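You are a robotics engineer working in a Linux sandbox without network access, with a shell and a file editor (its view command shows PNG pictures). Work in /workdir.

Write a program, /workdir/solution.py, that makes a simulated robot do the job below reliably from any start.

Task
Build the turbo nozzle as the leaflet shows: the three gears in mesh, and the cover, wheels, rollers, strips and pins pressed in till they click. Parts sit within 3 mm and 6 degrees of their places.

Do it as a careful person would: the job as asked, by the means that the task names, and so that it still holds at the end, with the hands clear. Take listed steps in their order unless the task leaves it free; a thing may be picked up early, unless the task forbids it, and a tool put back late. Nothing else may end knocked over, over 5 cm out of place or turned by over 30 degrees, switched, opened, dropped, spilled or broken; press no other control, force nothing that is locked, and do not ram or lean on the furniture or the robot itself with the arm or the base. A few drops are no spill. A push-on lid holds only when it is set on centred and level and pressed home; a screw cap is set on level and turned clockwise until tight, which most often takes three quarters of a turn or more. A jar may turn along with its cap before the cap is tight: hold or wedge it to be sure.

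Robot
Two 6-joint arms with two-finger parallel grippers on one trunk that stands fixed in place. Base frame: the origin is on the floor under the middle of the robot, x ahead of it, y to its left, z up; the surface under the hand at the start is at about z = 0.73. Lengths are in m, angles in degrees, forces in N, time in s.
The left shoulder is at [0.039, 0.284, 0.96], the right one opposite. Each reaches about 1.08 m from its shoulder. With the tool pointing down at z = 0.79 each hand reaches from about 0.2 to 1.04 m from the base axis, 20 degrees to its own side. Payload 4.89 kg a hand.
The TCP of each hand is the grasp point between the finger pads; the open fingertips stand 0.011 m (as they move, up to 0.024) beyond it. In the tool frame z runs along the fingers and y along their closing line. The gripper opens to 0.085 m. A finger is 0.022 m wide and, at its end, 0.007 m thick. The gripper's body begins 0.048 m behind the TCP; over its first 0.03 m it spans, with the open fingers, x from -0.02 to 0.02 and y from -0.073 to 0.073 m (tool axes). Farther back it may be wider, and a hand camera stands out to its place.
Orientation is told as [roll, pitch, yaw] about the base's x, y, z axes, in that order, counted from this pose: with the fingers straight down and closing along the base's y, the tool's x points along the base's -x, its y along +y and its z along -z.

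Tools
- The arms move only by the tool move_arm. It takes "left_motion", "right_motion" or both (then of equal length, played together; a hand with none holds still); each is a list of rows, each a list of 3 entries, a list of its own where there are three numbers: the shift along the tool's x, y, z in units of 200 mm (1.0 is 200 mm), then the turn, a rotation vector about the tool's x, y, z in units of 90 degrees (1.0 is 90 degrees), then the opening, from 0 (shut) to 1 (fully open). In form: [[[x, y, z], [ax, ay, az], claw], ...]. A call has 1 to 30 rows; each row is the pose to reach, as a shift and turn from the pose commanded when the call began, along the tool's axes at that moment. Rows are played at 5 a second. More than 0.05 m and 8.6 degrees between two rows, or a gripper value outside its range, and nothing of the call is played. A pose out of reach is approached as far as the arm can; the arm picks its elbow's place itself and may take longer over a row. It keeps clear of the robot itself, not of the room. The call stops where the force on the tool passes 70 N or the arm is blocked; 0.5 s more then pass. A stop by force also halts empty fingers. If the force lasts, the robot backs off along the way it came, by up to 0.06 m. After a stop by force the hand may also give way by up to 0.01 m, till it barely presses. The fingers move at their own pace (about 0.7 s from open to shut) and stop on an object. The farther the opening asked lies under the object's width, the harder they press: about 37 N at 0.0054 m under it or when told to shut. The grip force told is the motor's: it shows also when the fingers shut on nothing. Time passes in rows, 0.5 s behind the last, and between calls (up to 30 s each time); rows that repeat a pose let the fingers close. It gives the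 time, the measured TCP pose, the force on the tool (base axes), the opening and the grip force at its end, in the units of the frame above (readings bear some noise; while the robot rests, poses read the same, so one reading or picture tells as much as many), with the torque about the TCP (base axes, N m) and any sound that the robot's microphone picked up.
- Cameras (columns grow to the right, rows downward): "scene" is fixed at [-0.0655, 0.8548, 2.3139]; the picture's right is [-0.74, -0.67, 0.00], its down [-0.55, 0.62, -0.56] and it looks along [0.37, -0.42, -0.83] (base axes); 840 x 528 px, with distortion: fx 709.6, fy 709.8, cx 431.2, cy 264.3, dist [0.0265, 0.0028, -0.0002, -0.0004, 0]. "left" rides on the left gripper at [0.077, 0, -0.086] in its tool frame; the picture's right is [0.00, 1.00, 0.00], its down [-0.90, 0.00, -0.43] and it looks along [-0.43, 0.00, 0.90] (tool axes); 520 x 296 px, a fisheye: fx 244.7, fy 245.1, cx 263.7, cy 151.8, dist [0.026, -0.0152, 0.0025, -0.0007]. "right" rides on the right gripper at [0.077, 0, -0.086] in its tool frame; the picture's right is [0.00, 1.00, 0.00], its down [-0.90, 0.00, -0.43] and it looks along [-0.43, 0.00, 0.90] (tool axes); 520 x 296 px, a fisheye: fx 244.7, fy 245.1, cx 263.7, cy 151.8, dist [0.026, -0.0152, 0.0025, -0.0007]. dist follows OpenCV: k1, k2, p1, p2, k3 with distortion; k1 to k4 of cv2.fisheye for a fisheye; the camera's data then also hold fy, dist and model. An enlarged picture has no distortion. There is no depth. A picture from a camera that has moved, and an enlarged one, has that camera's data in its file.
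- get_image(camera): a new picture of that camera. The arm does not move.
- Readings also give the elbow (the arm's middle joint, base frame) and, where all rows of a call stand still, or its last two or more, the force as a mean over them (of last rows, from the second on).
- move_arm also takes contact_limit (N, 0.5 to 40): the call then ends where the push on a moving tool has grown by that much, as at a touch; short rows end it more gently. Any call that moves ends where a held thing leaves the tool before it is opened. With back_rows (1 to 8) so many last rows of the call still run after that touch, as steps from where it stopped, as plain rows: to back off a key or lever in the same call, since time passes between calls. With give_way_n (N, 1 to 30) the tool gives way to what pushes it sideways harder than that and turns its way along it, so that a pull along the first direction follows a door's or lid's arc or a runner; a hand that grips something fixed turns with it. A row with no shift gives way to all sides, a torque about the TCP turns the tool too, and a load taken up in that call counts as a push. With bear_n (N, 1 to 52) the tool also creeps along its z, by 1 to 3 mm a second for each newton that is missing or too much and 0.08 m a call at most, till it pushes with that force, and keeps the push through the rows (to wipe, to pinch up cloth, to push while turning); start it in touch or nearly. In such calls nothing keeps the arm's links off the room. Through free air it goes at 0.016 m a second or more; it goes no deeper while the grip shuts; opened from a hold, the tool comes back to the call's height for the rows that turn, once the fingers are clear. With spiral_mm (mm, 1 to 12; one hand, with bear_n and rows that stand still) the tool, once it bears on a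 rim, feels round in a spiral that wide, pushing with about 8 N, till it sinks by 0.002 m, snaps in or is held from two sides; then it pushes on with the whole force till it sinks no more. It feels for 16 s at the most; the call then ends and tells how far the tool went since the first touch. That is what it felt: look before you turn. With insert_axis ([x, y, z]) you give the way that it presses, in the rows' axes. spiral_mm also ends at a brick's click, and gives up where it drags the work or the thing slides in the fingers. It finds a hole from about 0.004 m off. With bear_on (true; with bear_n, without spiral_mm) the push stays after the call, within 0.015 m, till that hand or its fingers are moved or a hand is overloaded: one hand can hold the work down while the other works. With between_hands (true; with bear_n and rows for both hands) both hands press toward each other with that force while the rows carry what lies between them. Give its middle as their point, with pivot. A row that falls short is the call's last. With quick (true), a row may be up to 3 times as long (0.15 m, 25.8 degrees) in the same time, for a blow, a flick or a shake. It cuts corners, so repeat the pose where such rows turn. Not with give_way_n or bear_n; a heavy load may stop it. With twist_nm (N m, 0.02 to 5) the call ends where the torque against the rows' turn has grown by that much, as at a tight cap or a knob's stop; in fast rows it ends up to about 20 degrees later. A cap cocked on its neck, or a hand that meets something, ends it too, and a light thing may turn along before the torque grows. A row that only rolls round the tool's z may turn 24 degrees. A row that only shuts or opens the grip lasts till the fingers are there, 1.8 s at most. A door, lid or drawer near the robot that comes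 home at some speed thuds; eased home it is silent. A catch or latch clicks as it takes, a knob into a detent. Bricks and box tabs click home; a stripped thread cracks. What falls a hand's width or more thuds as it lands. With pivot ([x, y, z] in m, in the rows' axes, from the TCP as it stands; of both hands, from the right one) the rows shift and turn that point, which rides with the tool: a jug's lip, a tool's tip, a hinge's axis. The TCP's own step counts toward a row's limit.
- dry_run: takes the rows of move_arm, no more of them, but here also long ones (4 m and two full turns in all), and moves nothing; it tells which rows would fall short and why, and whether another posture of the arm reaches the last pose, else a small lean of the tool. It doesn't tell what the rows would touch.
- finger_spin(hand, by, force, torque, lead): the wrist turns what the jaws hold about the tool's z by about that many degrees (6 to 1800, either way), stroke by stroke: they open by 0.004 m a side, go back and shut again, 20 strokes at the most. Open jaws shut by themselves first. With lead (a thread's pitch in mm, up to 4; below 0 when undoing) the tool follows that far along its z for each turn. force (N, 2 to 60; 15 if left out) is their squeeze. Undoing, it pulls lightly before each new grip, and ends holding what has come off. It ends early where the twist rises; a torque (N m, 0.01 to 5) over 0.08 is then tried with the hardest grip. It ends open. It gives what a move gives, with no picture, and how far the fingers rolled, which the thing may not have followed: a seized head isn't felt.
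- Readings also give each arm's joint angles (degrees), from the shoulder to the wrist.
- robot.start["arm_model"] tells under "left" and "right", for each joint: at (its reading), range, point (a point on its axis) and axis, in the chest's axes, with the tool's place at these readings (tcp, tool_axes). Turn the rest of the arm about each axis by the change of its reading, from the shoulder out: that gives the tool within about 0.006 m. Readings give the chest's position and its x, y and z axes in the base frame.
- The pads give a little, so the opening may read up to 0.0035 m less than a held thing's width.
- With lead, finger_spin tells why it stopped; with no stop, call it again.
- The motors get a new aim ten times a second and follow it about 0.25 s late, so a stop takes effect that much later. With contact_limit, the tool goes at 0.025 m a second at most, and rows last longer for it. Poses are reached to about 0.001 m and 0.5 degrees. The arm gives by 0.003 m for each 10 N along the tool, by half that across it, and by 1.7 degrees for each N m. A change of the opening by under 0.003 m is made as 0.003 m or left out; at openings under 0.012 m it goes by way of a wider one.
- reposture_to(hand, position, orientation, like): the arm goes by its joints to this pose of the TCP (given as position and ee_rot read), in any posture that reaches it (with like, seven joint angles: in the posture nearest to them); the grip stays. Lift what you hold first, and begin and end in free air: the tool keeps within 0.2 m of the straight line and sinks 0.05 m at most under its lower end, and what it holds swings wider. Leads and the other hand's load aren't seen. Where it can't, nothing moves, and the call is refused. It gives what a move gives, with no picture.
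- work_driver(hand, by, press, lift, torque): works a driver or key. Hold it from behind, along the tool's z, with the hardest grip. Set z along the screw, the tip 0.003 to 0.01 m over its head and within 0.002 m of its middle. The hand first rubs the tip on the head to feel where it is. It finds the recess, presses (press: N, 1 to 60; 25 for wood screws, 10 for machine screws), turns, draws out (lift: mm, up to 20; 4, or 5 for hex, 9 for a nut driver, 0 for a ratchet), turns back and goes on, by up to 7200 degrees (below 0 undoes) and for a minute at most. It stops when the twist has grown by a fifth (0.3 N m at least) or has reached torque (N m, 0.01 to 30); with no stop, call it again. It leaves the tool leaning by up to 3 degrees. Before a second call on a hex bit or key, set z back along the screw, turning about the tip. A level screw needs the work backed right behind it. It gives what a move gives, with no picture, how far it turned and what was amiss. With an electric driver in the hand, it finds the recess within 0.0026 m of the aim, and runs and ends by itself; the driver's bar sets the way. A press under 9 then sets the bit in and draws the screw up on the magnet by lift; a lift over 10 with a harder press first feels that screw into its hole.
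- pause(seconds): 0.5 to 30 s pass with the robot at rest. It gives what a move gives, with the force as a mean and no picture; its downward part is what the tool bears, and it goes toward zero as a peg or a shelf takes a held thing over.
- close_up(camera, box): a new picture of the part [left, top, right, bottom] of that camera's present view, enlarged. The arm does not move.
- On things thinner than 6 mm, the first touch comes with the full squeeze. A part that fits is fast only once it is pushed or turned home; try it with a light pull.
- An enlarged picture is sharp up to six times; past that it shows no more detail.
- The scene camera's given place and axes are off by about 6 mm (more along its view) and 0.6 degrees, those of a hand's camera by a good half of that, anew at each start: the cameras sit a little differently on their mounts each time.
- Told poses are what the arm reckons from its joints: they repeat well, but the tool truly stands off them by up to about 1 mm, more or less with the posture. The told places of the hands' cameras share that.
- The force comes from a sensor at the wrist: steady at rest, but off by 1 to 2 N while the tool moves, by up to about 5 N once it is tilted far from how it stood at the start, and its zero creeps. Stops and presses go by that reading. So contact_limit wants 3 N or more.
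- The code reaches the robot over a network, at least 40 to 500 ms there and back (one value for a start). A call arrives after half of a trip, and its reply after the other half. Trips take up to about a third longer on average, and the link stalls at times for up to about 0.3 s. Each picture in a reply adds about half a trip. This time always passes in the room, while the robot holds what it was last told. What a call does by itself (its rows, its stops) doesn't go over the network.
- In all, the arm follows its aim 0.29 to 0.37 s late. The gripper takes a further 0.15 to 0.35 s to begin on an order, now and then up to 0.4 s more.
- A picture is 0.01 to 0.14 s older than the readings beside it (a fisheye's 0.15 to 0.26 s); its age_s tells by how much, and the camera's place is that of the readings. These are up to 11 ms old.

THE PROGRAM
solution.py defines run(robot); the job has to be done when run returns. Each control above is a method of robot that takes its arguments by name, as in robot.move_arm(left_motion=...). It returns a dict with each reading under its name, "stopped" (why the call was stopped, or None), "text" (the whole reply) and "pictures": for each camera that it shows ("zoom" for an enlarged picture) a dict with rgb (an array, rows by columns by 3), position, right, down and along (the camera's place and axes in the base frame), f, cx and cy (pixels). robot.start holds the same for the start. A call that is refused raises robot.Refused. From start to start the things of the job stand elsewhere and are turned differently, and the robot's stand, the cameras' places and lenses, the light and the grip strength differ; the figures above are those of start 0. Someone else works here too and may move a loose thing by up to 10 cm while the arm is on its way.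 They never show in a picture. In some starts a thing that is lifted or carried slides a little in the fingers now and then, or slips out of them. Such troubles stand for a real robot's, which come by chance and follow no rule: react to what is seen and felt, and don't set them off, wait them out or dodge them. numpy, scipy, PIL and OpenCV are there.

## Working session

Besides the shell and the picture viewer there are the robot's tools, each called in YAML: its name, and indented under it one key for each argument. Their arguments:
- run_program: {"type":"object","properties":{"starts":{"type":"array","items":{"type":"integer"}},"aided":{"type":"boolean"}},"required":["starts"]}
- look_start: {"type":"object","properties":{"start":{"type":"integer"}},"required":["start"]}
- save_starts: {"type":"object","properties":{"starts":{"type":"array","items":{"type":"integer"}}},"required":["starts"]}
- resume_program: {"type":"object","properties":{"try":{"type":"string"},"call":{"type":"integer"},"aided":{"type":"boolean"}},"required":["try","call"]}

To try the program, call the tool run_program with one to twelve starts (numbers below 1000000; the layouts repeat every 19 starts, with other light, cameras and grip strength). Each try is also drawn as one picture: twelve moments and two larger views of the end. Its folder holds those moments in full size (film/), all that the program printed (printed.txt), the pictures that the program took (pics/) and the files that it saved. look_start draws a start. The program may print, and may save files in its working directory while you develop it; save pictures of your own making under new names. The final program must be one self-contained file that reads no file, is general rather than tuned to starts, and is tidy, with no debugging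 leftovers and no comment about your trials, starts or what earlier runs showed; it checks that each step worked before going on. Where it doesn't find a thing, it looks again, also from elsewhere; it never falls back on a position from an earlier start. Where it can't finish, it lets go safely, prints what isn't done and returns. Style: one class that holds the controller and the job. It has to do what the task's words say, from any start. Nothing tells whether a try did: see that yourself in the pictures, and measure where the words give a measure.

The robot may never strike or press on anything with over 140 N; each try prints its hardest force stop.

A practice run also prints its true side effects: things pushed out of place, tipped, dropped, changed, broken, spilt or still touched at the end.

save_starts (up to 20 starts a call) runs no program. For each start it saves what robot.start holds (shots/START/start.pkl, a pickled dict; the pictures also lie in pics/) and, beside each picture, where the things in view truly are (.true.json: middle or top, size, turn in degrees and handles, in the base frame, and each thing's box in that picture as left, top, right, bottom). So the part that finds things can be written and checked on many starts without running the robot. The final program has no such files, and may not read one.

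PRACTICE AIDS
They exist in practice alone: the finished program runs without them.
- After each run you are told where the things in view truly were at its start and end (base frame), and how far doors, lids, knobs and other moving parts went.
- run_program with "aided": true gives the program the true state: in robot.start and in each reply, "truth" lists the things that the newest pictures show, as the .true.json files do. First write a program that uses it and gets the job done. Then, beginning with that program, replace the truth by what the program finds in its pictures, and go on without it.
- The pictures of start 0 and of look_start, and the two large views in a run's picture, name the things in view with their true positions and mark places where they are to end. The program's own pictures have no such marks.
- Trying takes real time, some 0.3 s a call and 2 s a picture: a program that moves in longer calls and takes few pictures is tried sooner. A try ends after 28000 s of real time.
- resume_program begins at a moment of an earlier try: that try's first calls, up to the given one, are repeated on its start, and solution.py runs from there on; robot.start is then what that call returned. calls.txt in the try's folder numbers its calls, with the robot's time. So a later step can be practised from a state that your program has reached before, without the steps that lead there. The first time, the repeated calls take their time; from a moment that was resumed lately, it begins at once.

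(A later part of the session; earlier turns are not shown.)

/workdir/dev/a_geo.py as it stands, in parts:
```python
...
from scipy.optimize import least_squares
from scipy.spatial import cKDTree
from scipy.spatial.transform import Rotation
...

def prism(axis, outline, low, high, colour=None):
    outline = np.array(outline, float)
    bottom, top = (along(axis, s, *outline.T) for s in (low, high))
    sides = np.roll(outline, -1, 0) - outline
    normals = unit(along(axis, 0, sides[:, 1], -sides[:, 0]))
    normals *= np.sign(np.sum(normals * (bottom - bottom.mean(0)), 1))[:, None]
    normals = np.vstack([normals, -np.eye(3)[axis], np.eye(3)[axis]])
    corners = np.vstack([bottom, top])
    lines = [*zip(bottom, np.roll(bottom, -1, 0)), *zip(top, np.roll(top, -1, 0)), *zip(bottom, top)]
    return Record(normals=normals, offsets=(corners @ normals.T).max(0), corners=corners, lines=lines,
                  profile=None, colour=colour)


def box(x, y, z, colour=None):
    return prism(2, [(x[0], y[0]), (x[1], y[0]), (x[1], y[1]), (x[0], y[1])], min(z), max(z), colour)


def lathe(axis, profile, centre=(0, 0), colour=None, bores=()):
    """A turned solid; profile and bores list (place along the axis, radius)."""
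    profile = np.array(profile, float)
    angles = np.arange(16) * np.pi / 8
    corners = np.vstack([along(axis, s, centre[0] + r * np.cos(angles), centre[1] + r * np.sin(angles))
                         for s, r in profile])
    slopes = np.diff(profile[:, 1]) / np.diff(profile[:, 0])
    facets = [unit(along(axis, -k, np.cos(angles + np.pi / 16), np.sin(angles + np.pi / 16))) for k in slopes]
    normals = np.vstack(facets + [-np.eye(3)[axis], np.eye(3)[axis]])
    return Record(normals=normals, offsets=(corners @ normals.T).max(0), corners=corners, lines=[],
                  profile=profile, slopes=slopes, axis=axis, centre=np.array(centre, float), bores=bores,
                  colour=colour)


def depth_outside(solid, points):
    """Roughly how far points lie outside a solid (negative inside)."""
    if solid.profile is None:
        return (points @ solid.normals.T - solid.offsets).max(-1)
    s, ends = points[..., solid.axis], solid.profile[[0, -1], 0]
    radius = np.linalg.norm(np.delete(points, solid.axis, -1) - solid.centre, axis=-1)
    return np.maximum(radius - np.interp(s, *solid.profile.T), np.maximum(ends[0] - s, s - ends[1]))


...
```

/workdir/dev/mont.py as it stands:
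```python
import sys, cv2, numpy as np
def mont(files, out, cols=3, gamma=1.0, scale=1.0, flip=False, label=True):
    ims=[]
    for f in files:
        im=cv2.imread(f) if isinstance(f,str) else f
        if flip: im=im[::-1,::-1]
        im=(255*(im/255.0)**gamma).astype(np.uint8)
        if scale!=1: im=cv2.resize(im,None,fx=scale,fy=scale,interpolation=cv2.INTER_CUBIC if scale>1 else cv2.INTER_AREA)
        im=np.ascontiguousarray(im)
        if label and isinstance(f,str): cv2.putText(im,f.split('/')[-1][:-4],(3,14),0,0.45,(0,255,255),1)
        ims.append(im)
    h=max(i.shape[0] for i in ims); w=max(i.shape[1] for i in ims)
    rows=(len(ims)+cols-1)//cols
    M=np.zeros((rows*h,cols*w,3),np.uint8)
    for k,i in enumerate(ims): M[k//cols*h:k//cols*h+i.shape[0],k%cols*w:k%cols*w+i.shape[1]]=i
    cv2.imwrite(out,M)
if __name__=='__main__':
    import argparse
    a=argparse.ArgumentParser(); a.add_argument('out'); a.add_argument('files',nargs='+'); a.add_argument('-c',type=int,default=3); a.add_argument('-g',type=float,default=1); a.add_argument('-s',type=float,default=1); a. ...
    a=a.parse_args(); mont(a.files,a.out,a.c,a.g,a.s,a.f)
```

run_program:
  starts: [0]
  aided: true

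```text
start 0: the program ran to its end; ended at 83 s after 51 calls; force stops 0; side effects: none; picture: runs/010_start0/film.png
truly, at the start (base frame, m): white bearing block middle [0.587, 0.433, 0.759], turned -54.0 degrees; white bearing block middle [0.504, 0.358, 0.747], turned -161.0 degrees; brush roll middle [0.925, 0.405, 0.746], turned -78.0 degrees; idler gear middle [0.654, 0.344, 0.755], turned 116.0 degrees; yellow turbine middle [0.69, 0.247, 0.764], turned -90.0 degrees; nozzle sole middle [0.77, -0.195, 0.755], turned -90.0 degrees; large rear wheel middle [0.782, 0.006, 0.753], turned -157.0 degrees; small blue roller middle [0.64, -0.136, 0.751], turned 40.0 degrees; bristle strip middle [0.499, -0.011, 0.743], turned -125.0 degrees; red lock pin middle [0.491, -0.165, 0.746], turned 169.0 degrees; large rear wheel middle [0.661, -0.24, 0.753], turned -157.0 degrees; small blue roller middle [0.599, -0.217, 0.751], turned 95.0 degrees; bristle strip middle [0.582, -0.337, 0.748], turned 94.0 degrees; red lock pin middle [0.649, -0.344, 0.751], turned 58.0 degrees; clear turbine cover middle [0.511, 0.261, 0.755], turned 167.0 degrees; nozzle housing middle [0.639, 0.04, 0.763], turned -90.0 degrees
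truly, at the end (base frame, m): white bearing block middle [0.587, 0.433, 0.759], turned -54.0 degrees; white bearing block middle [0.504, 0.358, 0.747], turned -161.0 degrees; brush roll middle [0.925, 0.405, 0.746], turned -78.0 degrees; idler gear middle [0.654, 0.344, 0.755], turned 116.0 degrees; yellow turbine middle [0.69, 0.247, 0.764], turned -90.0 degrees; nozzle sole middle [0.77, -0.195, 0.755], turned -90.0 degrees; large rear wheel middle [0.782, 0.006, 0.753], turned -157.0 degrees; small blue roller middle [0.64, -0.136, 0.751], turned 40.0 degrees; bristle strip middle [0.499, -0.011, 0.743], turned -125.0 degrees; red lock pin middle [0.491, -0.165, 0.746], turned 169.0 degrees; large rear wheel middle [0.661, -0.24, 0.753], turned -157.0 degrees; small blue roller middle [0.599, -0.217, 0.751], turned 95.0 degrees; bristle strip middle [0.582, -0.337, 0.748], turned 94.0 degrees; red lock pin middle [0.649, -0.344, 0.751], turned 58.0 degrees; clear turbine cover middle [0.511, 0.261, 0.755], turned 167.0 degrees
off [-1.1  0.  -0.3  0.   0.2  0.3]
off [ 0.4 -1.5 -0.7 -0.2 -0.1  0.1]
```

```bash
cd /workdir; ls runs | tail -1; python3 dev/mont.py /tmp/m1.png runs/010_start0/[lr]_s*.png -c 4 -s 0.8
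```

```text
010_start0
```

View /tmp/m1.png

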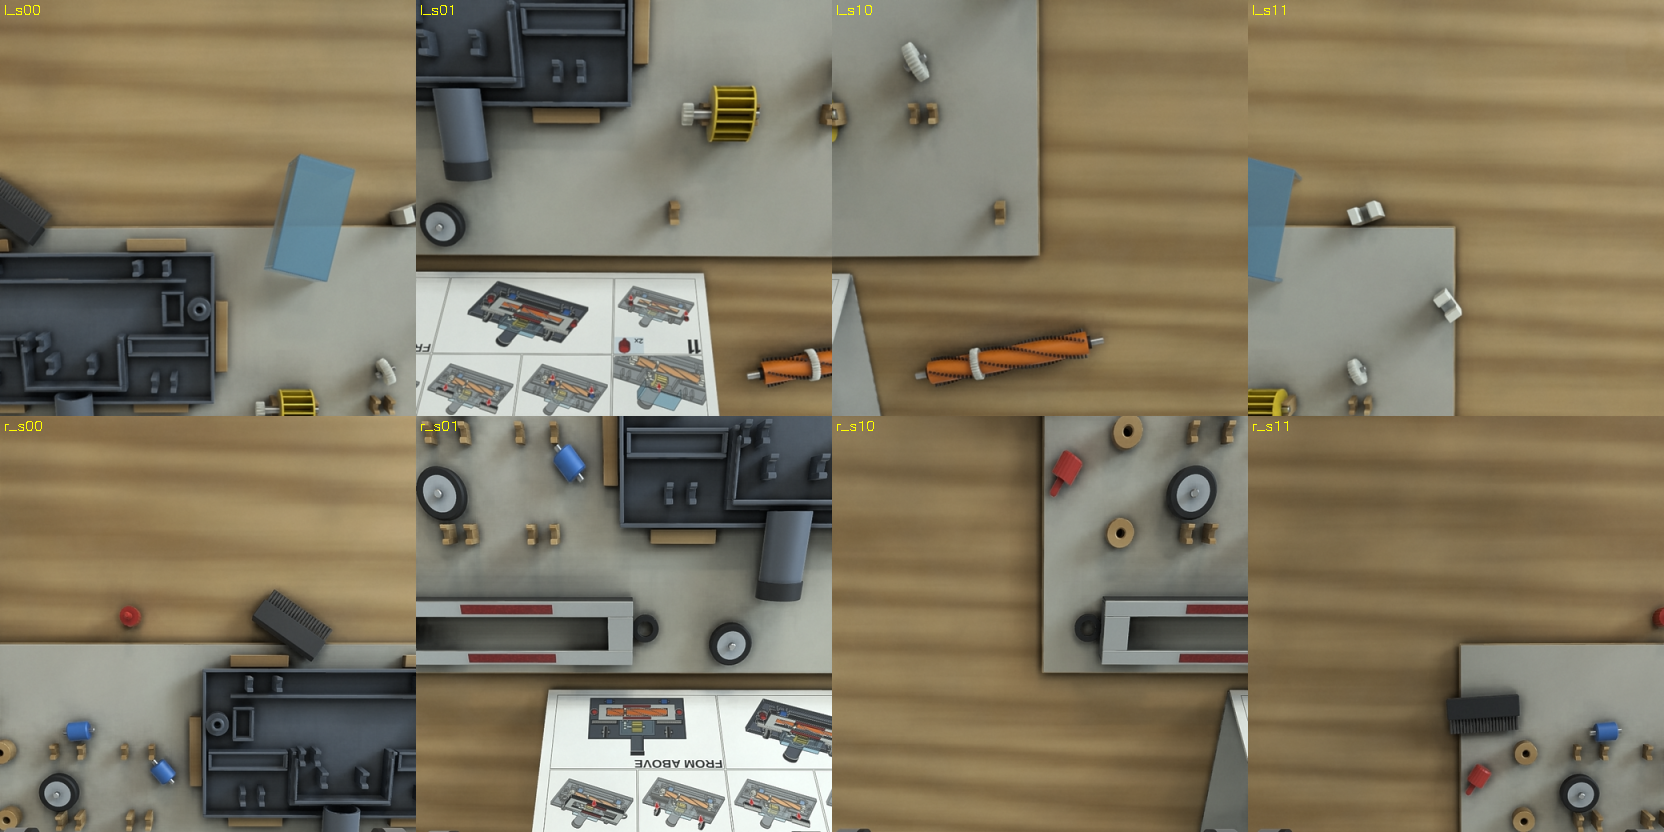

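run_program:
  starts: [1,2,3,4,5,6,7,8,9,10,11,12]
  aided: true

```text
start 1: the program ran to its end; ended at 105 s after 51 calls; force stops 0; side effects: none; picture: runs/011_start1/film.png
truly, at the start (base frame, m): white bearing block middle [0.523, 0.379, 0.759], turned 115.0 degrees; white bearing block middle [0.556, 0.316, 0.759], turned -7.0 degrees; brush roll middle [0.77, 0.26, 0.761], turned -90.0 degrees; idler gear middle [0.719, 0.335, 0.755], turned -19.0 degrees; yellow turbine middle [0.69, 0.198, 0.764], turned -90.0 degrees; nozzle sole middle [0.77, -0.245, 0.755], turned -90.0 degrees; large rear wheel middle [0.778, -0.019, 0.753], turned -83.0 degrees; small blue roller middle [0.66, -0.208, 0.751], turned 60.0 degrees; bristle strip middle [0.528, -0.246, 0.748], turned -166.0 degrees; red lock pin middle [0.704, -0.405, 0.751], turned 29.0 degrees; large rear wheel middle [0.708, -0.309, 0.753], turned -83.0 degrees; small blue roller middle [0.601, -0.18, 0.751], turned 107.0 degrees; bristle strip middle [0.597, -0.435, 0.742], turned -41.0 degrees; red lock pin middle [0.632, -0.329, 0.751], turned -137.0 degrees; clear turbine cover middle [0.502, 0.22, 0.754], turned 29.0 degrees; nozzle housing middle [0.639, -0.01, 0.763], turned -90.0 degrees
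truly, at the end (base frame, m): white bearing block middle [0.523, 0.379, 0.759], turned 115.0 degrees; white bearing block middle [0.556, 0.316, 0.759], turned -7.0 degrees; brush roll middle [0.77, 0.26, 0.761], turned -90.0 degrees; idler gear middle [0.719, 0.335, 0.755], turned -19.0 degrees; yellow turbine middle [0.69, 0.198, 0.764], turned -90.0 degrees; nozzle sole middle [0.77, -0.245, 0.755], turned -90.0 degrees; large rear wheel middle [0.778, -0.019, 0.753], turned -83.0 degrees; small blue roller middle [0.66, -0.208, 0.751], turned 60.0 degrees; bristle strip middle [0.528, -0.246, 0.748], turned -166.0 degrees; red lock pin middle [0.704, -0.405, 0.751], turned 29.0 degrees; large rear wheel middle [0.708, -0.309, 0.753], turned -83.0 degrees; small blue roller middle [0.601, -0.18, 0.751], turned 107.0 degrees; bristle strip middle [0.597, -0.435, 0.742], turned -41.0 degrees; red lock pin middle [0.632, -0.329, 0.751], turned -137.0 degrees; clear turbine cover middle [0.502, 0.22, 0.754], turned 29.0 degrees
off [ 0.4 -0.9 -1.1  0.1 -0.3 -0. ]
off [ 1.1 -0.3  0.   0.   0.2  0.1]
off [ 0.1  0.6  1.3 -0.2  0.3  0.1]

start 2: the program ran to its end; ended at 88 s after 51 calls; force stops 0; side effects: none; picture: runs/011_start2/film.png
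truly, at the start (base frame, m): white bearing block middle [0.578, 0.285, 0.759], turned -73.0 degrees; white bearing block middle [0.592, 0.358, 0.747], turned -37.0 degrees; brush roll middle [0.72, 0.21, 0.761], turned -90.0 degrees; idler gear middle [0.633, 0.305, 0.755], turned -25.0 degrees; yellow turbine middle [0.598, 0.13, 0.762], turned 163.0 degrees; nozzle sole middle [0.72, -0.295, 0.755], turned -90.0 degrees; large rear wheel middle [0.609, -0.266, 0.753], turned 179.0 degrees; small blue roller middle [0.733, -0.098, 0.751], turned 97.0 degrees; bristle strip middle [0.46, -0.231, 0.747], turned 148.0 degrees; red lock pin middle [0.704, -0.464, 0.751], turned 16.0 degrees; large rear wheel middle [0.534, -0.301, 0.753], turned 179.0 degrees; small blue roller middle [0.442, -0.303, 0.739], turned 76.0 degrees; bristle strip middle [0.428, -0.46, 0.736], turned -103.0 degrees; red lock pin middle [0.809, -0.384, 0.739], turned -90.0 degrees; clear turbine cover middle [0.502, 0.151, 0.758], turned -113.0 degrees; nozzle housing middle [0.589, -0.06, 0.763], turned -90.0 degrees
truly, at the end (base frame, m): white bearing block middle [0.578, 0.285, 0.759], turned -73.0 degrees; white bearing block middle [0.592, 0.358, 0.747], turned -37.0 degrees; brush roll middle [0.72, 0.21, 0.761], turned -90.0 degrees; idler gear middle [0.633, 0.305, 0.755], turned -25.0 degrees; yellow turbine middle [0.598, 0.13, 0.762], turned 163.0 degrees; nozzle sole middle [0.72, -0.295, 0.755], turned -90.0 degrees; large rear wheel middle [0.609, -0.266, 0.753], turned 179.0 degrees; small blue roller middle [0.733, -0.098, 0.751], turned 97.0 degrees; bristle strip middle [0.46, -0.231, 0.747], turned 148.0 degrees; red lock pin middle [0.704, -0.464, 0.751],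 turned 16.0 degrees; large rear wheel middle [0.534, -0.301, 0.753], turned 179.0 degrees; small blue roller middle [0.442, -0.303, 0.739], turned 76.0 degrees; bristle strip middle [0.428, -0.46, 0.736], turned -103.0 degrees; red lock pin middle [0.809, -0.384, 0.739], turned -90.0 degrees; clear turbine cover middle [0.502, 0.151, 0.758], turned -113.0 degrees
off [-1.7  0.5 -0.2 -0.  -0.   0.2]
off [ 0.1 -1.   0.4  0.1  0.3  0.2]
off [ 1.1  1.2 -0.2  0.1 -0.4 -0. ]
off [-0.3  0.6  1.4  0.5 -0.2 -0.1]
off [ 1.4 -0.2  0.4 -0.4  0.2 -0.1]

start 3: the program ran to its end; ended at 88 s after 51 calls; force stops 0; side effects: none; picture: runs/011_start3/film.png
truly, at the start (base frame, m): white bearing block middle [0.451, 0.127, 0.747], turned 92.0 degrees; white bearing block middle [0.441, 0.196, 0.736], turned 7.0 degrees; brush roll middle [0.72, 0.21, 0.761], turned -90.0 degrees; idler gear middle [0.616, 0.28, 0.755], turned -84.0 degrees; yellow turbine middle [0.64, 0.148, 0.764], turned -90.0 degrees; nozzle sole middle [0.711, -0.37, 0.755], turned -85.0 degrees; large rear wheel middle [0.749, -0.123, 0.753], turned -142.0 degrees; small blue roller middle [0.594, -0.232, 0.751], turned -90.0 degrees; bristle strip middle [0.471, -0.278, 0.748], turned -124.0 degrees; red lock pin middle [0.532, -0.264, 0.751], turned -129.0 degrees; large rear wheel middle [0.595, -0.375, 0.753], turned -142.0 degrees; small blue roller middle [0.608, -0.29, 0.751], turned 106.0 degrees; bristle strip middle [0.479, -0.456, 0.748], turned -12.0 degrees; red lock pin middle [0.599, -0.481, 0.739], turned -71.0 degrees; clear turbine cover middle [0.482, 0.268, 0.758], turned -118.0 degrees; nozzle housing middle [0.589, -0.06, 0.763], turned -90.0 degrees
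truly, at the end (base frame, m): white bearing block middle [0.451, 0.127, 0.747], turned 92.0 degrees; white bearing block middle [0.441, 0.196, 0.736], turned 7.0 degrees; brush roll middle [0.72, 0.21, 0.761], turned -90.0 degrees; idler gear middle [0.616, 0.28, 0.755], turned -84.0 degrees; yellow turbine middle [0.64, 0.148, 0.764], turned -90.0 degrees; nozzle sole middle [0.711, -0.37, 0.755], turned -85.0 degrees; large rear wheel middle [0.749, -0.123, 0.753], turned -142.0 degrees; small blue roller middle [0.594, -0.232, 0.751], turned -90.0 degrees; bristle strip middle [0.471, -0.278, 0.748], turned -124.0 degrees; red lock pin middle [0.532, -0.264, 0.751], turned -129.0 degrees; large rear wheel middle [0.595, -0.375, 0.753], turned -142.0 degrees; small blue roller middle [0.608, -0.29, 0.751], turned 106.0 degrees; bristle strip middle [0.479, -0.456, 0.748], turned -12.0 degrees; red lock pin middle [0.599, -0.481, 0.739], turned -71.0 degrees; clear turbine cover middle [0.482, 0.268, 0.758], turned -118.0 degrees
off [-0.2 -0.6  1.1  0.4  0.2  0.1]
off [ 0.3  0.5 -1.  -0.3  0.   0.1]
off [-1.1  0.4  0.2 -0.2 -0.2 -0.2]
off [ 2.  -0.6 -0.7  0.2 -0.   0.1]
off [-0.1  0.8  1.1  0.   0.3  0.1]

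start 4: the program ran to its end; ended at 77 s after 51 calls; force stops 0; side effects: none; picture: runs/011_start4/film.png
truly, at the start (base frame, m): white bearing block middle [0.562, 0.176, 0.759], turned -151.0 degrees; white bearing block middle [0.583, 0.407, 0.747], turned -25.0 degrees; brush roll middle [0.766, 0.28, 0.757], turned -179.0 degrees; idler gear middle [0.407, 0.028, 0.739], turned 17.0 degrees; yellow turbine middle [0.64, 0.198, 0.764], turned -90.0 degrees; nozzle sole middle [0.72, -0.245, 0.755], turned -90.0 degrees; large rear wheel middle [0.614, -0.188, 0.753], turned -5.0 degrees; small blue roller middle [0.729, 0.089, 0.751], turned -10.0 degrees; bristle strip middle [0.521, -0.219, 0.748], turned -78.0 degrees; red lock pin middle [0.61, -0.274, 0.751], turned 144.0 degrees; large rear wheel middle [0.59, -0.399, 0.753], turned -5.0 degrees; small blue roller middle [0.663, -0.301, 0.751], turned -175.0 degrees; bristle strip middle [0.396, -0.348, 0.736], turned -7.0 degrees; red lock pin middle [0.46, -0.217, 0.743], turned -162.0 degrees; clear turbine cover middle [0.547, 0.262, 0.758], turned 47.0 degrees; nozzle housing middle [0.589, -0.01, 0.763], turned -90.0 degrees
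truly, at the end (base frame, m): white bearing block middle [0.562, 0.176, 0.759], turned -151.0 degrees; white bearing block middle [0.583, 0.407, 0.747], turned -25.0 degrees; brush roll middle [0.766, 0.28, 0.757], turned -179.0 degrees; idler gear middle [0.407, 0.028, 0.739], turned 17.0 degrees; yellow turbine middle [0.64, 0.198, 0.764], turned -90.0 degrees; nozzle sole middle [0.72, -0.245, 0.755], turned -90.0 degrees; large rear wheel middle [0.614, -0.188, 0.753], turned -5.0 degrees; small blue roller middle [0.729, 0.089, 0.751], turned -10.0 degrees; bristle strip middle [0.521, -0.219, 0.748], turned -78.0 degrees; red lock pin middle [0.61, -0.274, 0.751], turned 144.0 degrees; large rear wheel middle [0.59, -0.399, 0.753], turned -5.0 degrees; small blue roller middle [0.663, -0.301, 0.751], turned -175.0 degrees; bristle strip middle [0.396, -0.348, 0.736], turned -7.0 degrees; red lock pin middle [0.46, -0.217, 0.743], turned -162.0 degrees; clear turbine cover middle [0.547, 0.262, 0.758], turned 47.0 degrees
off [ 1.1 -1.   1.  -0.1 -0.1 -0.4]
off [ 1.5 -0.3 -0.5  0.2  0.4  0.3]
off [-0.2 -0.3  1.1  0.1 -0.1 -0.1]

start 5: the program ran to its end; ended at 98 s after 51 calls; force stops 0; side effects: none; picture: runs/011_start5/film.png
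truly, at the start (base frame, m): white bearing block middle [0.577, 0.411, 0.759], turned -2.0 degrees; white bearing block middle [0.616, 0.401, 0.759], turned 140.0 degrees; brush roll middle [0.82, 0.31, 0.761], turned -90.0 degrees; idler gear middle [0.555, 0.106, 0.743], turned -151.0 degrees; yellow turbine middle [0.74, 0.248, 0.764], turned -90.0 degrees; nozzle sole middle [0.82, -0.195, 0.755], turned -90.0 degrees; large rear wheel middle [0.74, -0.16, 0.763], turned -90.0 degrees; small blue roller middle [0.685, -0.16, 0.751], turned 14.0 degrees; bristle strip middle [0.603, -0.175, 0.759], turned -90.0 degrees; red lock pin middle [0.714, -0.207, 0.751], turned -18.0 degrees; large rear wheel middle [0.703, -0.307, 0.753], turned -160.0 degrees; small blue roller middle [0.67, -0.23, 0.754], turned -90.0 degrees; bristle strip middle [0.566, -0.303, 0.748], turned -57.0 degrees; red lock pin middle [0.541, -0.152, 0.746], turned -176.0 degrees; clear turbine cover middle [0.533, 0.263, 0.754], turned -57.0 degrees; nozzle housing middle [0.689, 0.04, 0.763], turned -90.0 degrees
truly, at the end (base frame, m): white bearing block middle [0.577, 0.411, 0.759], turned -2.0 degrees; white bearing block middle [0.616, 0.401, 0.759], turned 140.0 degrees; brush roll middle [0.82, 0.31, 0.761], turned -90.0 degrees; idler gear middle [0.555, 0.106, 0.743], turned -151.0 degrees; yellow turbine middle [0.74, 0.248, 0.764], turned -90.0 degrees; nozzle sole middle [0.82, -0.195, 0.755], turned -90.0 degrees; large rear wheel middle [0.74, -0.16, 0.763], turned -90.0 degrees; small blue roller middle [0.685, -0.16, 0.751], turned 14.0 degrees; bristle strip middle [0.603, -0.175, 0.759], turned -90.0 degrees; red lock pin middle [0.714, -0.207, 0.751], turned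 -18.0 degrees; large rear wheel middle [0.703, -0.307, 0.753], turned -160.0 degrees; small blue roller middle [0.67, -0.23, 0.754], turned -90.0 degrees; bristle strip middle [0.566, -0.303, 0.748], turned -57.0 degrees; red lock pin middle [0.541, -0.152, 0.746], turned -176.0 degrees; clear turbine cover middle [0.533, 0.263, 0.754], turned -57.0 degrees
off [-0.4 -0.6  1.1  0.   0.   0. ]
off [ 1.5 -0.1  0.4  0.   0.1  0. ]
off [-1.   1.1 -0.8 -0.1 -0.1 -0.4]
off [ 0.5 -1.1 -0.2  0.   0.   0.2]
off [-1.   0.7  0.7 -0.  -0.4  0.1]
off [-1.2  0.1 -0.2  0.1  0.1  0.1]
off [-1.1  0.4 -0.  -0.1 -0.2  0. ]

start 6: the program ran to its end; ended at 100 s after 51 calls; force stops 0; side effects: none; picture: runs/011_start6/film.png
truly, at the start (base frame, m): white bearing block middle [0.588, 0.306, 0.759], turned 100.0 degrees; white bearing block middle [0.687, 0.239, 0.759], turned -45.0 degrees; brush roll middle [0.82, 0.21, 0.761], turned -90.0 degrees; idler gear middle [0.787, 0.452, 0.743], turned 1.0 degrees; yellow turbine middle [0.71, 0.135, 0.762], turned 84.0 degrees; nozzle sole middle [0.82, -0.295, 0.755], turned -90.0 degrees; large rear wheel middle [0.829, -0.122, 0.753], turned -90.0 degrees; small blue roller middle [0.67, -0.26, 0.754], turned -90.0 degrees; bristle strip middle [0.706, -0.332, 0.748], turned 103.0 degrees; red lock pin middle [0.77, -0.394, 0.751], turned 77.0 degrees; large rear wheel middle [0.717, -0.48, 0.741], turned -34.0 degrees; small blue roller middle [0.767, -0.442, 0.751], turned -90.0 degrees; bristle strip middle [0.628, -0.457, 0.748], turned 116.0 degrees; red lock pin middle [0.641, -0.321, 0.751], turned 132.0 degrees; clear turbine cover middle [0.58, 0.157, 0.756], turned 24.0 degrees; nozzle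 housing middle [0.689, -0.06, 0.763], turned -90.0 degrees
truly, at the end (base frame, m): white bearing block middle [0.588, 0.306, 0.759], turned 100.0 degrees; white bearing block middle [0.687, 0.239, 0.759], turned -45.0 degrees; brush roll middle [0.82, 0.21, 0.761], turned -90.0 degrees; idler gear middle [0.787, 0.452, 0.743], turned 1.0 degrees; yellow turbine middle [0.71, 0.135, 0.762], turned 84.0 degrees; nozzle sole middle [0.82, -0.295, 0.755], turned -90.0 degrees; large rear wheel middle [0.829, -0.122, 0.753], turned -90.0 degrees; small blue roller middle [0.67, -0.26, 0.754], turned -90.0 degrees; bristle strip middle [0.706, -0.332, 0.748], turned 103.0 degrees; red lock pin middle [0.77, -0.394, 0.751], turned 77.0 degrees; large rear wheel middle [0.717, -0.48, 0.741], turned -34.0 degrees; small blue roller middle [0.767, -0.442, 0.751], turned -90.0 degrees; bristle strip middle [0.628, -0.457, 0.748], turned 116.0 degrees; red lock pin middle [0.641, -0.321, 0.751], turned 132.0 degrees; clear turbine cover middle [0.58, 0.157, 0.756], turned 24.0 degrees
off [-1.4  0.6 -1.  -0.2 -0.1  0.3]
off [-0.3  1.2  0.1 -0.   0.   0.3]
off [ 0.   1.1  0.3  0.1  0.2 -0.2]

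start 7: the program ran to its end; ended at 88 s after 51 calls; force stops 0; side effects: none; picture: runs/011_start7/film.png
truly, at the start (base frame, m): white bearing block middle [0.602, 0.236, 0.759], turned -12.0 degrees; white bearing block middle [0.474, 0.346, 0.743], turned 87.0 degrees; brush roll middle [0.825, 0.34, 0.756], turned -20.0 degrees; idler gear middle [0.68, 0.407, 0.755], turned 141.0 degrees; yellow turbine middle [0.69, 0.248, 0.764], turned -90.0 degrees; nozzle sole middle [0.77, -0.195, 0.755], turned -90.0 degrees; large rear wheel middle [0.69, -0.16, 0.763], turned -90.0 degrees; small blue roller middle [0.769, -0.005, 0.751], turned -63.0 degrees; bristle strip middle [0.619, -0.264, 0.748], turned -10.0 degrees; red lock pin middle [0.704, -0.334, 0.751], turned 13.0 degrees; large rear wheel middle [0.499, -0.119, 0.742], turned -180.0 degrees; small blue roller middle [0.477, -0.018, 0.739], turned 178.0 degrees; bristle strip middle [0.599, -0.365, 0.746], turned -164.0 degrees; red lock pin middle [0.645, -0.22, 0.751], turned 40.0 degrees; clear turbine cover middle [0.502, 0.425, 0.754], turned -151.0 degrees; nozzle housing middle [0.639, 0.04, 0.763], turned -90.0 degrees
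truly, at the end (base frame, m): white bearing block middle [0.602, 0.236, 0.759], turned -12.0 degrees; white bearing block middle [0.474, 0.346, 0.743], turned 87.0 degrees; brush roll middle [0.825, 0.34, 0.756], turned -20.0 degrees; idler gear middle [0.68, 0.407, 0.755], turned 141.0 degrees; yellow turbine middle [0.69, 0.248, 0.764], turned -90.0 degrees; nozzle sole middle [0.77, -0.195, 0.755], turned -90.0 degrees; large rear wheel middle [0.69, -0.16, 0.763], turned -90.0 degrees; small blue roller middle [0.769, -0.005, 0.751], turned -63.0 degrees; bristle strip middle [0.619, -0.264, 0.748], turned -10.0 degrees; red lock pin middle [0.704, -0.334, 0.751], turned 13.0 degrees; large rear wheel middle [0.499, -0.119, 0.742], turned -180.0 degrees; small blue roller middle [0.477, -0.018, 0.739], turned 178.0 degrees; bristle strip middle [0.599, -0.365, 0.746], turned -164.0 degrees; red lock pin middle [0.645, -0.22, 0.751], turned 40.0 degrees; clear turbine cover middle [0.502, 0.425, 0.754], turned -151.0 degrees
off [-0.8  1.2 -0.9 -0.1  0.1  0.1]
off [-0.   1.4  0.5 -0.1  0.2 -0.1]
off [-0.9  1.5 -0.2  0.   0.2  0.1]
off [ 0.8 -1.2  0.   0.2  0.2  0.4]

start 8: the program ran to its end; ended at 82 s after 51 calls; force stops 0; side effects: none; picture: runs/011_start8/film.png
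truly, at the start (base frame, m): white bearing block middle [0.665, 0.15, 0.759], turned 12.0 degrees; white bearing block middle [0.577, 0.112, 0.736], turned 179.0 degrees; brush roll middle [0.928, 0.256, 0.755], turned 157.0 degrees; idler gear middle [0.816, 0.334, 0.755], turned 145.0 degrees; yellow turbine middle [0.763, 0.16, 0.762], turned -81.0 degrees; nozzle sole middle [0.87, -0.295, 0.755], turned -90.0 degrees; large rear wheel middle [0.79, -0.26, 0.763], turned -90.0 degrees; small blue roller middle [0.723, -0.227, 0.751], turned 82.0 degrees; bristle strip middle [0.769, -0.44, 0.748], turned 166.0 degrees; red lock pin middle [0.641, -0.307, 0.751], turned -134.0 degrees; large rear wheel middle [0.79, -0.33, 0.763], turned -90.0 degrees; small blue roller middle [0.754, -0.362, 0.751], turned 0.0 degrees; bristle strip middle [0.621, -0.456, 0.748], turned 88.0 degrees; red lock pin middle [0.598, -0.223, 0.739], turned -140.0 degrees; clear turbine cover middle [0.637, 0.272, 0.758], turned 90.0 degrees; nozzle housing middle [0.739, -0.06, 0.763], turned -90.0 degrees
truly, at the end (base frame, m): white bearing block middle [0.665, 0.15, 0.759], turned 12.0 degrees; white bearing block middle [0.577, 0.112, 0.736], turned 179.0 degrees; brush roll middle [0.928, 0.256, 0.755], turned 157.0 degrees; idler gear middle [0.816, 0.334, 0.755], turned 145.0 degrees; yellow turbine middle [0.763, 0.16, 0.762], turned -81.0 degrees; nozzle sole middle [0.87, -0.295, 0.755], turned -90.0 degrees; large rear wheel middle [0.79, -0.26, 0.763], turned -90.0 degrees; small blue roller middle [0.723, -0.227, 0.751], turned 82.0 degrees; bristle strip middle [0.769, -0.44, 0.748], turned 166.0 degrees; red lock pin middle [0.641, -0.307, 0.751], turned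 -134.0 degrees; large rear wheel middle [0.79, -0.33, 0.763], turned -90.0 degrees; small blue roller middle [0.754, -0.362, 0.751], turned 0.0 degrees; bristle strip middle [0.621, -0.456, 0.748], turned 88.0 degrees; red lock pin middle [0.598, -0.223, 0.739], turned -140.0 degrees; clear turbine cover middle [0.637, 0.272, 0.758], turned 90.0 degrees
off [1.  0.1 0.5 0.2 0.1 0.2]

start 9: the program ran to its end; ended at 93 s after 51 calls; force stops 0; side effects: none; picture: runs/011_start9/film.png
truly, at the start (base frame, m): white bearing block middle [0.551, 0.475, 0.736], turned 55.0 degrees; white bearing block middle [0.553, 0.386, 0.759], turned -50.0 degrees; brush roll middle [0.8, 0.341, 0.757], turned -26.0 degrees; idler gear middle [0.656, 0.297, 0.755], turned -137.0 degrees; yellow turbine middle [0.795, 0.005, 0.762], turned -65.0 degrees; nozzle sole middle [0.77, -0.195, 0.755], turned -90.0 degrees; large rear wheel middle [0.703, -0.197, 0.753], turned -27.0 degrees; small blue roller middle [0.62, -0.16, 0.754], turned -90.0 degrees; bristle strip middle [0.582, -0.169, 0.748], turned -96.0 degrees; red lock pin middle [0.803, -0.375, 0.739], turned -118.0 degrees; large rear wheel middle [0.498, -0.156, 0.742], turned -180.0 degrees; small blue roller middle [0.664, -0.292, 0.751], turned 44.0 degrees; bristle strip middle [0.595, -0.35, 0.748], turned 2.0 degrees; red lock pin middle [0.716, -0.326, 0.751], turned -46.0 degrees; clear turbine cover middle [0.51, 0.264, 0.754], turned 34.0 degrees; nozzle housing middle [0.639, 0.04, 0.763], turned -90.0 degrees
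truly, at the end (base frame, m): white bearing block middle [0.551, 0.475, 0.736], turned 55.0 degrees; white bearing block middle [0.553, 0.386, 0.759], turned -50.0 degrees; brush roll middle [0.8, 0.341, 0.757], turned -26.0 degrees; idler gear middle [0.656, 0.297, 0.755], turned -137.0 degrees; yellow turbine middle [0.795, 0.005, 0.762], turned -65.0 degrees; nozzle sole middle [0.77, -0.195, 0.755], turned -90.0 degrees; large rear wheel middle [0.703, -0.197, 0.753], turned -27.0 degrees; small blue roller middle [0.62, -0.16, 0.754], turned -90.0 degrees; bristle strip middle [0.582, -0.169, 0.748], turned -96.0 degrees; red lock pin middle [0.803, -0.375, 0.739], turned -118.0 degrees; large rear wheel middle [0.498, -0.156, 0.742], turned -180.0 degrees; small blue roller middle [0.664, -0.292, 0.751], turned 44.0 degrees; bristle strip middle [0.595, -0.35, 0.748], turned 2.0 degrees; red lock pin middle [0.716, -0.326, 0.751], turned -46.0 degrees; clear turbine cover middle [0.51, 0.264, 0.754], turned 34.0 degrees
off [-0.1 -0.5 -1.3  0.1  0.4 -0.1]
off [ 1.1 -0.4 -0.4  0.1 -0.   0.4]

start 10: the program ran to its end; ended at 79 s after 51 calls; force stops 0; side effects: none; picture: runs/011_start10/film.png
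truly, at the start (base frame, m): white bearing block middle [0.547, 0.234, 0.759], turned 92.0 degrees; white bearing block middle [0.626, 0.291, 0.759], turned -162.0 degrees; brush roll middle [0.77, 0.31, 0.761], turned -90.0 degrees; idler gear middle [0.67, 0.497, 0.739], turned -43.0 degrees; yellow turbine middle [0.69, 0.247, 0.764], turned -90.0 degrees; nozzle sole middle [0.77, -0.195, 0.755], turned -90.0 degrees; large rear wheel middle [0.661, -0.144, 0.753], turned 180.0 degrees; small blue roller middle [0.62, -0.16, 0.754], turned -90.0 degrees; bristle strip middle [0.582, -0.215, 0.748], turned -137.0 degrees; red lock pin middle [0.662, -0.299, 0.751], turned 155.0 degrees; large rear wheel middle [0.52, -0.151, 0.753], turned 180.0 degrees; small blue roller middle [0.667, -0.451, 0.739], turned -144.0 degrees; bristle strip middle [0.445, -0.281, 0.736], turned 62.0 degrees; red lock pin middle [0.617, -0.262, 0.751], turned -173.0 degrees; clear turbine cover middle [0.527, 0.37, 0.758], turned 70.0 degrees; nozzle housing middle [0.639, 0.04, 0.763], turned -90.0 degrees
truly, at the end (base frame, m): white bearing block middle [0.547, 0.234, 0.759], turned 92.0 degrees; white bearing block middle [0.626, 0.291, 0.759], turned -162.0 degrees; brush roll middle [0.77, 0.31, 0.761], turned -90.0 degrees; idler gear middle [0.67, 0.497, 0.739], turned -43.0 degrees; yellow turbine middle [0.69, 0.247, 0.764], turned -90.0 degrees; nozzle sole middle [0.77, -0.195, 0.755], turned -90.0 degrees; large rear wheel middle [0.661, -0.144, 0.753], turned 180.0 degrees; small blue roller middle [0.62, -0.16, 0.754], turned -90.0 degrees; bristle strip middle [0.582, -0.215, 0.748], turned -137.0 degrees; red lock pin middle [0.662, -0.299, 0.751], turned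 155.0 degrees; large rear wheel middle [0.52, -0.151, 0.753], turned 180.0 degrees; small blue roller middle [0.667, -0.451, 0.739], turned -144.0 degrees; bristle strip middle [0.445, -0.281, 0.736], turned 62.0 degrees; red lock pin middle [0.617, -0.262, 0.751], turned -173.0 degrees; clear turbine cover middle [0.527, 0.37, 0.758], turned 70.0 degrees
off [ 0.6  1.2 -0.8  0.  -0.4  0. ]
off [-0.  -0.3  1.2 -0.1  0.2 -0.1]
off [ 0.   0.3  1.5  0.2 -0.   0.2]
off [-0.6 -0.7  1.1 -0.1 -0.3 -0. ]

start 11: the program crashed; ended at 67 s after 40 calls; force stops 0; side effects: none; picture: runs/011_start11/film.png
truly, at the start (base frame, m): white bearing block middle [0.645, 0.523, 0.736], turned 145.0 degrees; white bearing block middle [0.683, 0.521, 0.736], turned -56.0 degrees; brush roll middle [0.76, 0.463, 0.758], turned -86.0 degrees; idler gear middle [0.88, 0.346, 0.743], turned -65.0 degrees; yellow turbine middle [0.802, 0.299, 0.762], turned 49.0 degrees; nozzle sole middle [0.82, -0.145, 0.755], turned -90.0 degrees; large rear wheel middle [0.74, -0.11, 0.763], turned -90.0 degrees; small blue roller middle [0.853, 0.066, 0.751], turned -122.0 degrees; bristle strip middle [0.554, -0.149, 0.742], turned -90.0 degrees; red lock pin middle [0.693, -0.325, 0.739], turned 63.0 degrees; large rear wheel middle [0.645, -0.148, 0.753], turned 175.0 degrees; small blue roller middle [0.745, -0.283, 0.751], turned 154.0 degrees; bristle strip middle [0.578, -0.33, 0.736], turned 2.0 degrees; red lock pin middle [0.542, -0.038, 0.739], turned -170.0 degrees; clear turbine cover middle [0.559, 0.389, 0.753], turned 118.0 degrees; nozzle housing middle [0.689, 0.09, 0.763], turned -90.0 degrees
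truly, at the end (base frame, m): white bearing block middle [0.645, 0.523, 0.736], turned 145.0 degrees; white bearing block middle [0.683, 0.521, 0.736], turned -56.0 degrees; brush roll middle [0.76, 0.463, 0.758], turned -86.0 degrees; idler gear middle [0.88, 0.346, 0.743], turned -65.0 degrees; yellow turbine middle [0.802, 0.299, 0.762], turned 49.0 degrees; nozzle sole middle [0.82, -0.145, 0.755], turned -90.0 degrees; large rear wheel middle [0.74, -0.11, 0.763], turned -90.0 degrees; small blue roller middle [0.853, 0.066, 0.751], turned -122.0 degrees; bristle strip middle [0.554, -0.149, 0.742], turned -90.0 degrees; red lock pin middle [0.693, -0.325, 0.739], turned 63.0 degrees; large rear wheel middle [0.645, -0.148, 0.753], turned 175.0 degrees; small blue roller middle [0.745, -0.283, 0.751], turned 154.0 degrees; bristle strip middle [0.578, -0.33, 0.736], turned 2.0 degrees; red lock pin middle [0.542, -0.038, 0.739], turned -170.0 degrees; clear turbine cover middle [0.559, 0.389, 0.753], turned 118.0 degrees; nozzle leaflet middle [0.98, 0.09, 0.863], turned -90.0 degrees
off [-0.1 -1.1 -0.5 -0.2 -0.3 -0.1]
off [ 0.1 -1.1  1.1  0.1 -0.2 -0. ]
off [-0.1 -0.5 -1.1  0.   0.1  0. ]
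off [-0.1 -1.4  0.8  0.1 -0.3 -0.2]
Traceback (most recent call last):
  File "solution.py", line 309, in run
    d.look(a, H + (x, a.side * y, 0), 460, 0, (0, 10, 20, 30, 40) if x < 0 else (15, 25, 35, 45), 178, n + '_s%d%d' % (i, j))
    ~~~~~~^^^^^^^^^^^^^^^^^^^^^^^^^^^^^^^^^^^^^^^^^^^^^^^^^^^^^^^^^^^^^^^^^^^^^^^^^^^^^^^^^^^^^^^^^^^^^^^^^^^^^^^^^^^^^^^^^^^
  File "solution.py", line 291, in look
    self.travel(arm, T); self.shoot(arm, target, radius, name); return
    ~~~~~~~~~~~^^^^^^^^
  File "solution.py", line 266, in travel
    n = int(max(np.abs(b.angles - a.angles).sum(), np.linalg.norm(goal[:3, 3] - start[:3, 3]) / 4)) + 2
                                  ^^^^^^^^
AttributeError: 'NoneType' object has no attribute 'angles'

start 12: the program crashed; ended at 0 s after 0 calls; force stops 0; side effects: none; picture: runs/011_start12/film.png
truly, at the start (base frame, m): white bearing block middle [0.42, 0.313, 0.743], turned -93.0 degrees; white bearing block middle [0.558, 0.299, 0.759], turned -143.0 degrees; brush roll middle [0.901, 0.443, 0.746], turned -59.0 degrees; idler gear middle [0.648, 0.406, 0.755], turned -76.0 degrees; yellow turbine middle [0.723, 0.082, 0.762], turned 106.0 degrees; nozzle sole middle [0.72, -0.195, 0.755], turned -90.0 degrees; large rear wheel middle [0.656, -0.19, 0.753], turned -160.0 degrees; small blue roller middle [0.57, -0.16, 0.754], turned -90.0 degrees; bristle strip middle [0.452, -0.105, 0.744], turned -115.0 degrees; red lock pin middle [0.61, -0.403, 0.739], turned -163.0 degrees; large rear wheel middle [0.475, -0.181, 0.753], turned -160.0 degrees; small blue roller middle [0.666, -0.377, 0.739], turned -174.0 degrees; bristle strip middle [0.482, -0.295, 0.748], turned -25.0 degrees; red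 lock pin middle [0.54, -0.122, 0.751], turned -41.0 degrees; clear turbine cover middle [0.525, 0.415, 0.758], turned -174.0 degrees; nozzle leaflet middle [0.88, 0.04, 0.863], turned -90.0 degrees
truly, at the end (base frame, m): white bearing block middle [0.42, 0.313, 0.743], turned -93.0 degrees; white bearing block middle [0.558, 0.299, 0.759], turned -143.0 degrees; brush roll middle [0.901, 0.443, 0.746], turned -59.0 degrees; idler gear middle [0.648, 0.406, 0.755], turned -76.0 degrees; yellow turbine middle [0.723, 0.082, 0.762], turned 106.0 degrees; nozzle sole middle [0.72, -0.195, 0.755], turned -90.0 degrees; large rear wheel middle [0.656, -0.19, 0.753], turned -160.0 degrees; small blue roller middle [0.57, -0.16, 0.754], turned -90.0 degrees; bristle strip middle [0.452, -0.105, 0.744], turned -115.0 degrees; red lock pin middle [0.61, -0.403, 0.739], turned -163.0 degrees; large rear wheel middle [0.475, -0.181, 0.753], turned -160.0 degrees; small blue roller middle [0.666, -0.377, 0.739], turned -174.0 degrees; bristle strip middle [0.482, -0.295, 0.748], turned -25.0 degrees; red lock pin middle [0.54, -0.122, 0.751], turned -41.0 degrees; clear turbine cover middle [0.525, 0.415, 0.758], turned -174.0 degrees; nozzle leaflet middle [0.88, 0.04, 0.863], turned -90.0 degrees
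Traceback (most recent call last):
  File "solution.py", line 298, in run
    H = np.array([hs[0]['centre'][0] * 1000 - 48, hs[0]['centre'][1] * 1000, 742])
                  ~~^^^
IndexError: list index out of range
```

```bash
free -m
```

```text
               total        used        free      shared  buff/cache   available
Mem:            3984         351        3387          13         468        3633
Swap:              0           0           0
```

```bash
cd /workdir; python3 - <<'E'
import pickle
h=pickle.load(open('dev/h.pkl','rb'))
print(type(h))
P=h[0] if isinstance(h,(tuple,list)) else h
print({k:round(float(v),1) for k,v in P.items()})
E
python3 - <<'E'
s=open('/workdir/dev/a_geo.py').read()
s=s.replace("from scipy.spatial import cKDTree","from scipy.spatial import ConvexHull, cKDTree")
s=s.replace("def prism(axis, outline, low, high, colour=None):","def prism(axis, outline, low, high):")
s=s.replace("""lines=lines,
                  profile=None, colour=colour)""","""lines=lines, profile=None)""")
s=s.replace("def box(x, y, z, colour=None):","def box(x, y, z):").replace("min(z), max(z), colour)","min(z), max(z))")
s=s.replace("centre=(0, 0), colour=None, bores=()):","centre=(0, 0), bores=()):").replace("""bores=bores,
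                  colour=colour)""","bores=bores)")
s=s.replace("def depth_outside(",'''def hull(corners):
    corners = np.array(corners, float)
    faces = np.unique(ConvexHull(corners).equations.round(6), axis=0)
    return Record(normals=faces[:, :3], offsets=-faces[:, 3], corners=corners, lines=[], profile=None)


def depth_outside(''')
open('/workdir/dev/a_geo.py','w').write(s)
E
```

```text
<class 'tuple'>
{'xf': -52.1, 'xr': 94.2, 'hy': 136.3, 'wt': 2.9, 'wz': 16.7, 'fl': 3.2, 'by': 122.3, 'bR': 11.0, 'bz': 16.7, 'br': 6.6, 'bt': 20.7, 'bb': 3.3, 'bc': 3.2, 'py': 97.2, 'phx': 13.3, 'phy': 6.8, 'pt': 3.1, 'pz': 15.0, 'pch': 0.9, 'sx': 36.1, 'sy': 92.2, 'shx': 6.4, 'shy': 35.4, 'st': 3.0, 'sz': 17.0, 'sfl': 10.9, 'rx': -39.0, 'ry': 80.1, 'rd': 13.1, 'rz': 39.1, 'rs': 31.8, 'rh': 6.3, 'rg': 2.8, 'ft': 5.0, 'wx': 70.3, 'wy': 88.2, 'wd': 9.1, 'wtop': 31.4, 'ws': 23.8, 'wh': 7.4, 'wg': 3.3, 'ix': 30.7, 'iy': -34.0, 'idd': 7.1, 'iz': 29.5, 'isz': 21.9, 'ih': 7.3, 'ig': 3.4, 'tx': 52.2, 'ty': -0.4, 'td': 19.4, 'tz': 29.8, 'ts': 21.3, 'th': 7.9, 'tg': 3.8, 'ribx': -26.6, 'ribt': 2.9, 'riby': 110.2, 'ribz': 16.8, 'lx0': 25.7, 'lx1': 81.3, 'ly': 50.2, 'lt': 6.9, 'lz': 16.5, 'lipo': 46.7, 'lipt': 2.6, 'lipx': 77.0, 'lipf': 32.3, 'lipz': 22.3, 'nx0': 25.6, 'nx1': 28.8, 'ny0': 46.6, 'ny1': 50.1, 'nz': 21.4, 'tux0': 82.0, 'tux1': 148.7, 'tuR': 17.4, 'tuz': 23.1, 'tux2': 134.2, 'tuR2': 18.3, 'fh': 7.6, 'fw': 12.4, 'fy0': 55.1, 'fy1': 110.2, 'fx0': -5.9, 'fx1': 49.8, 'fg': 0.1}
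```

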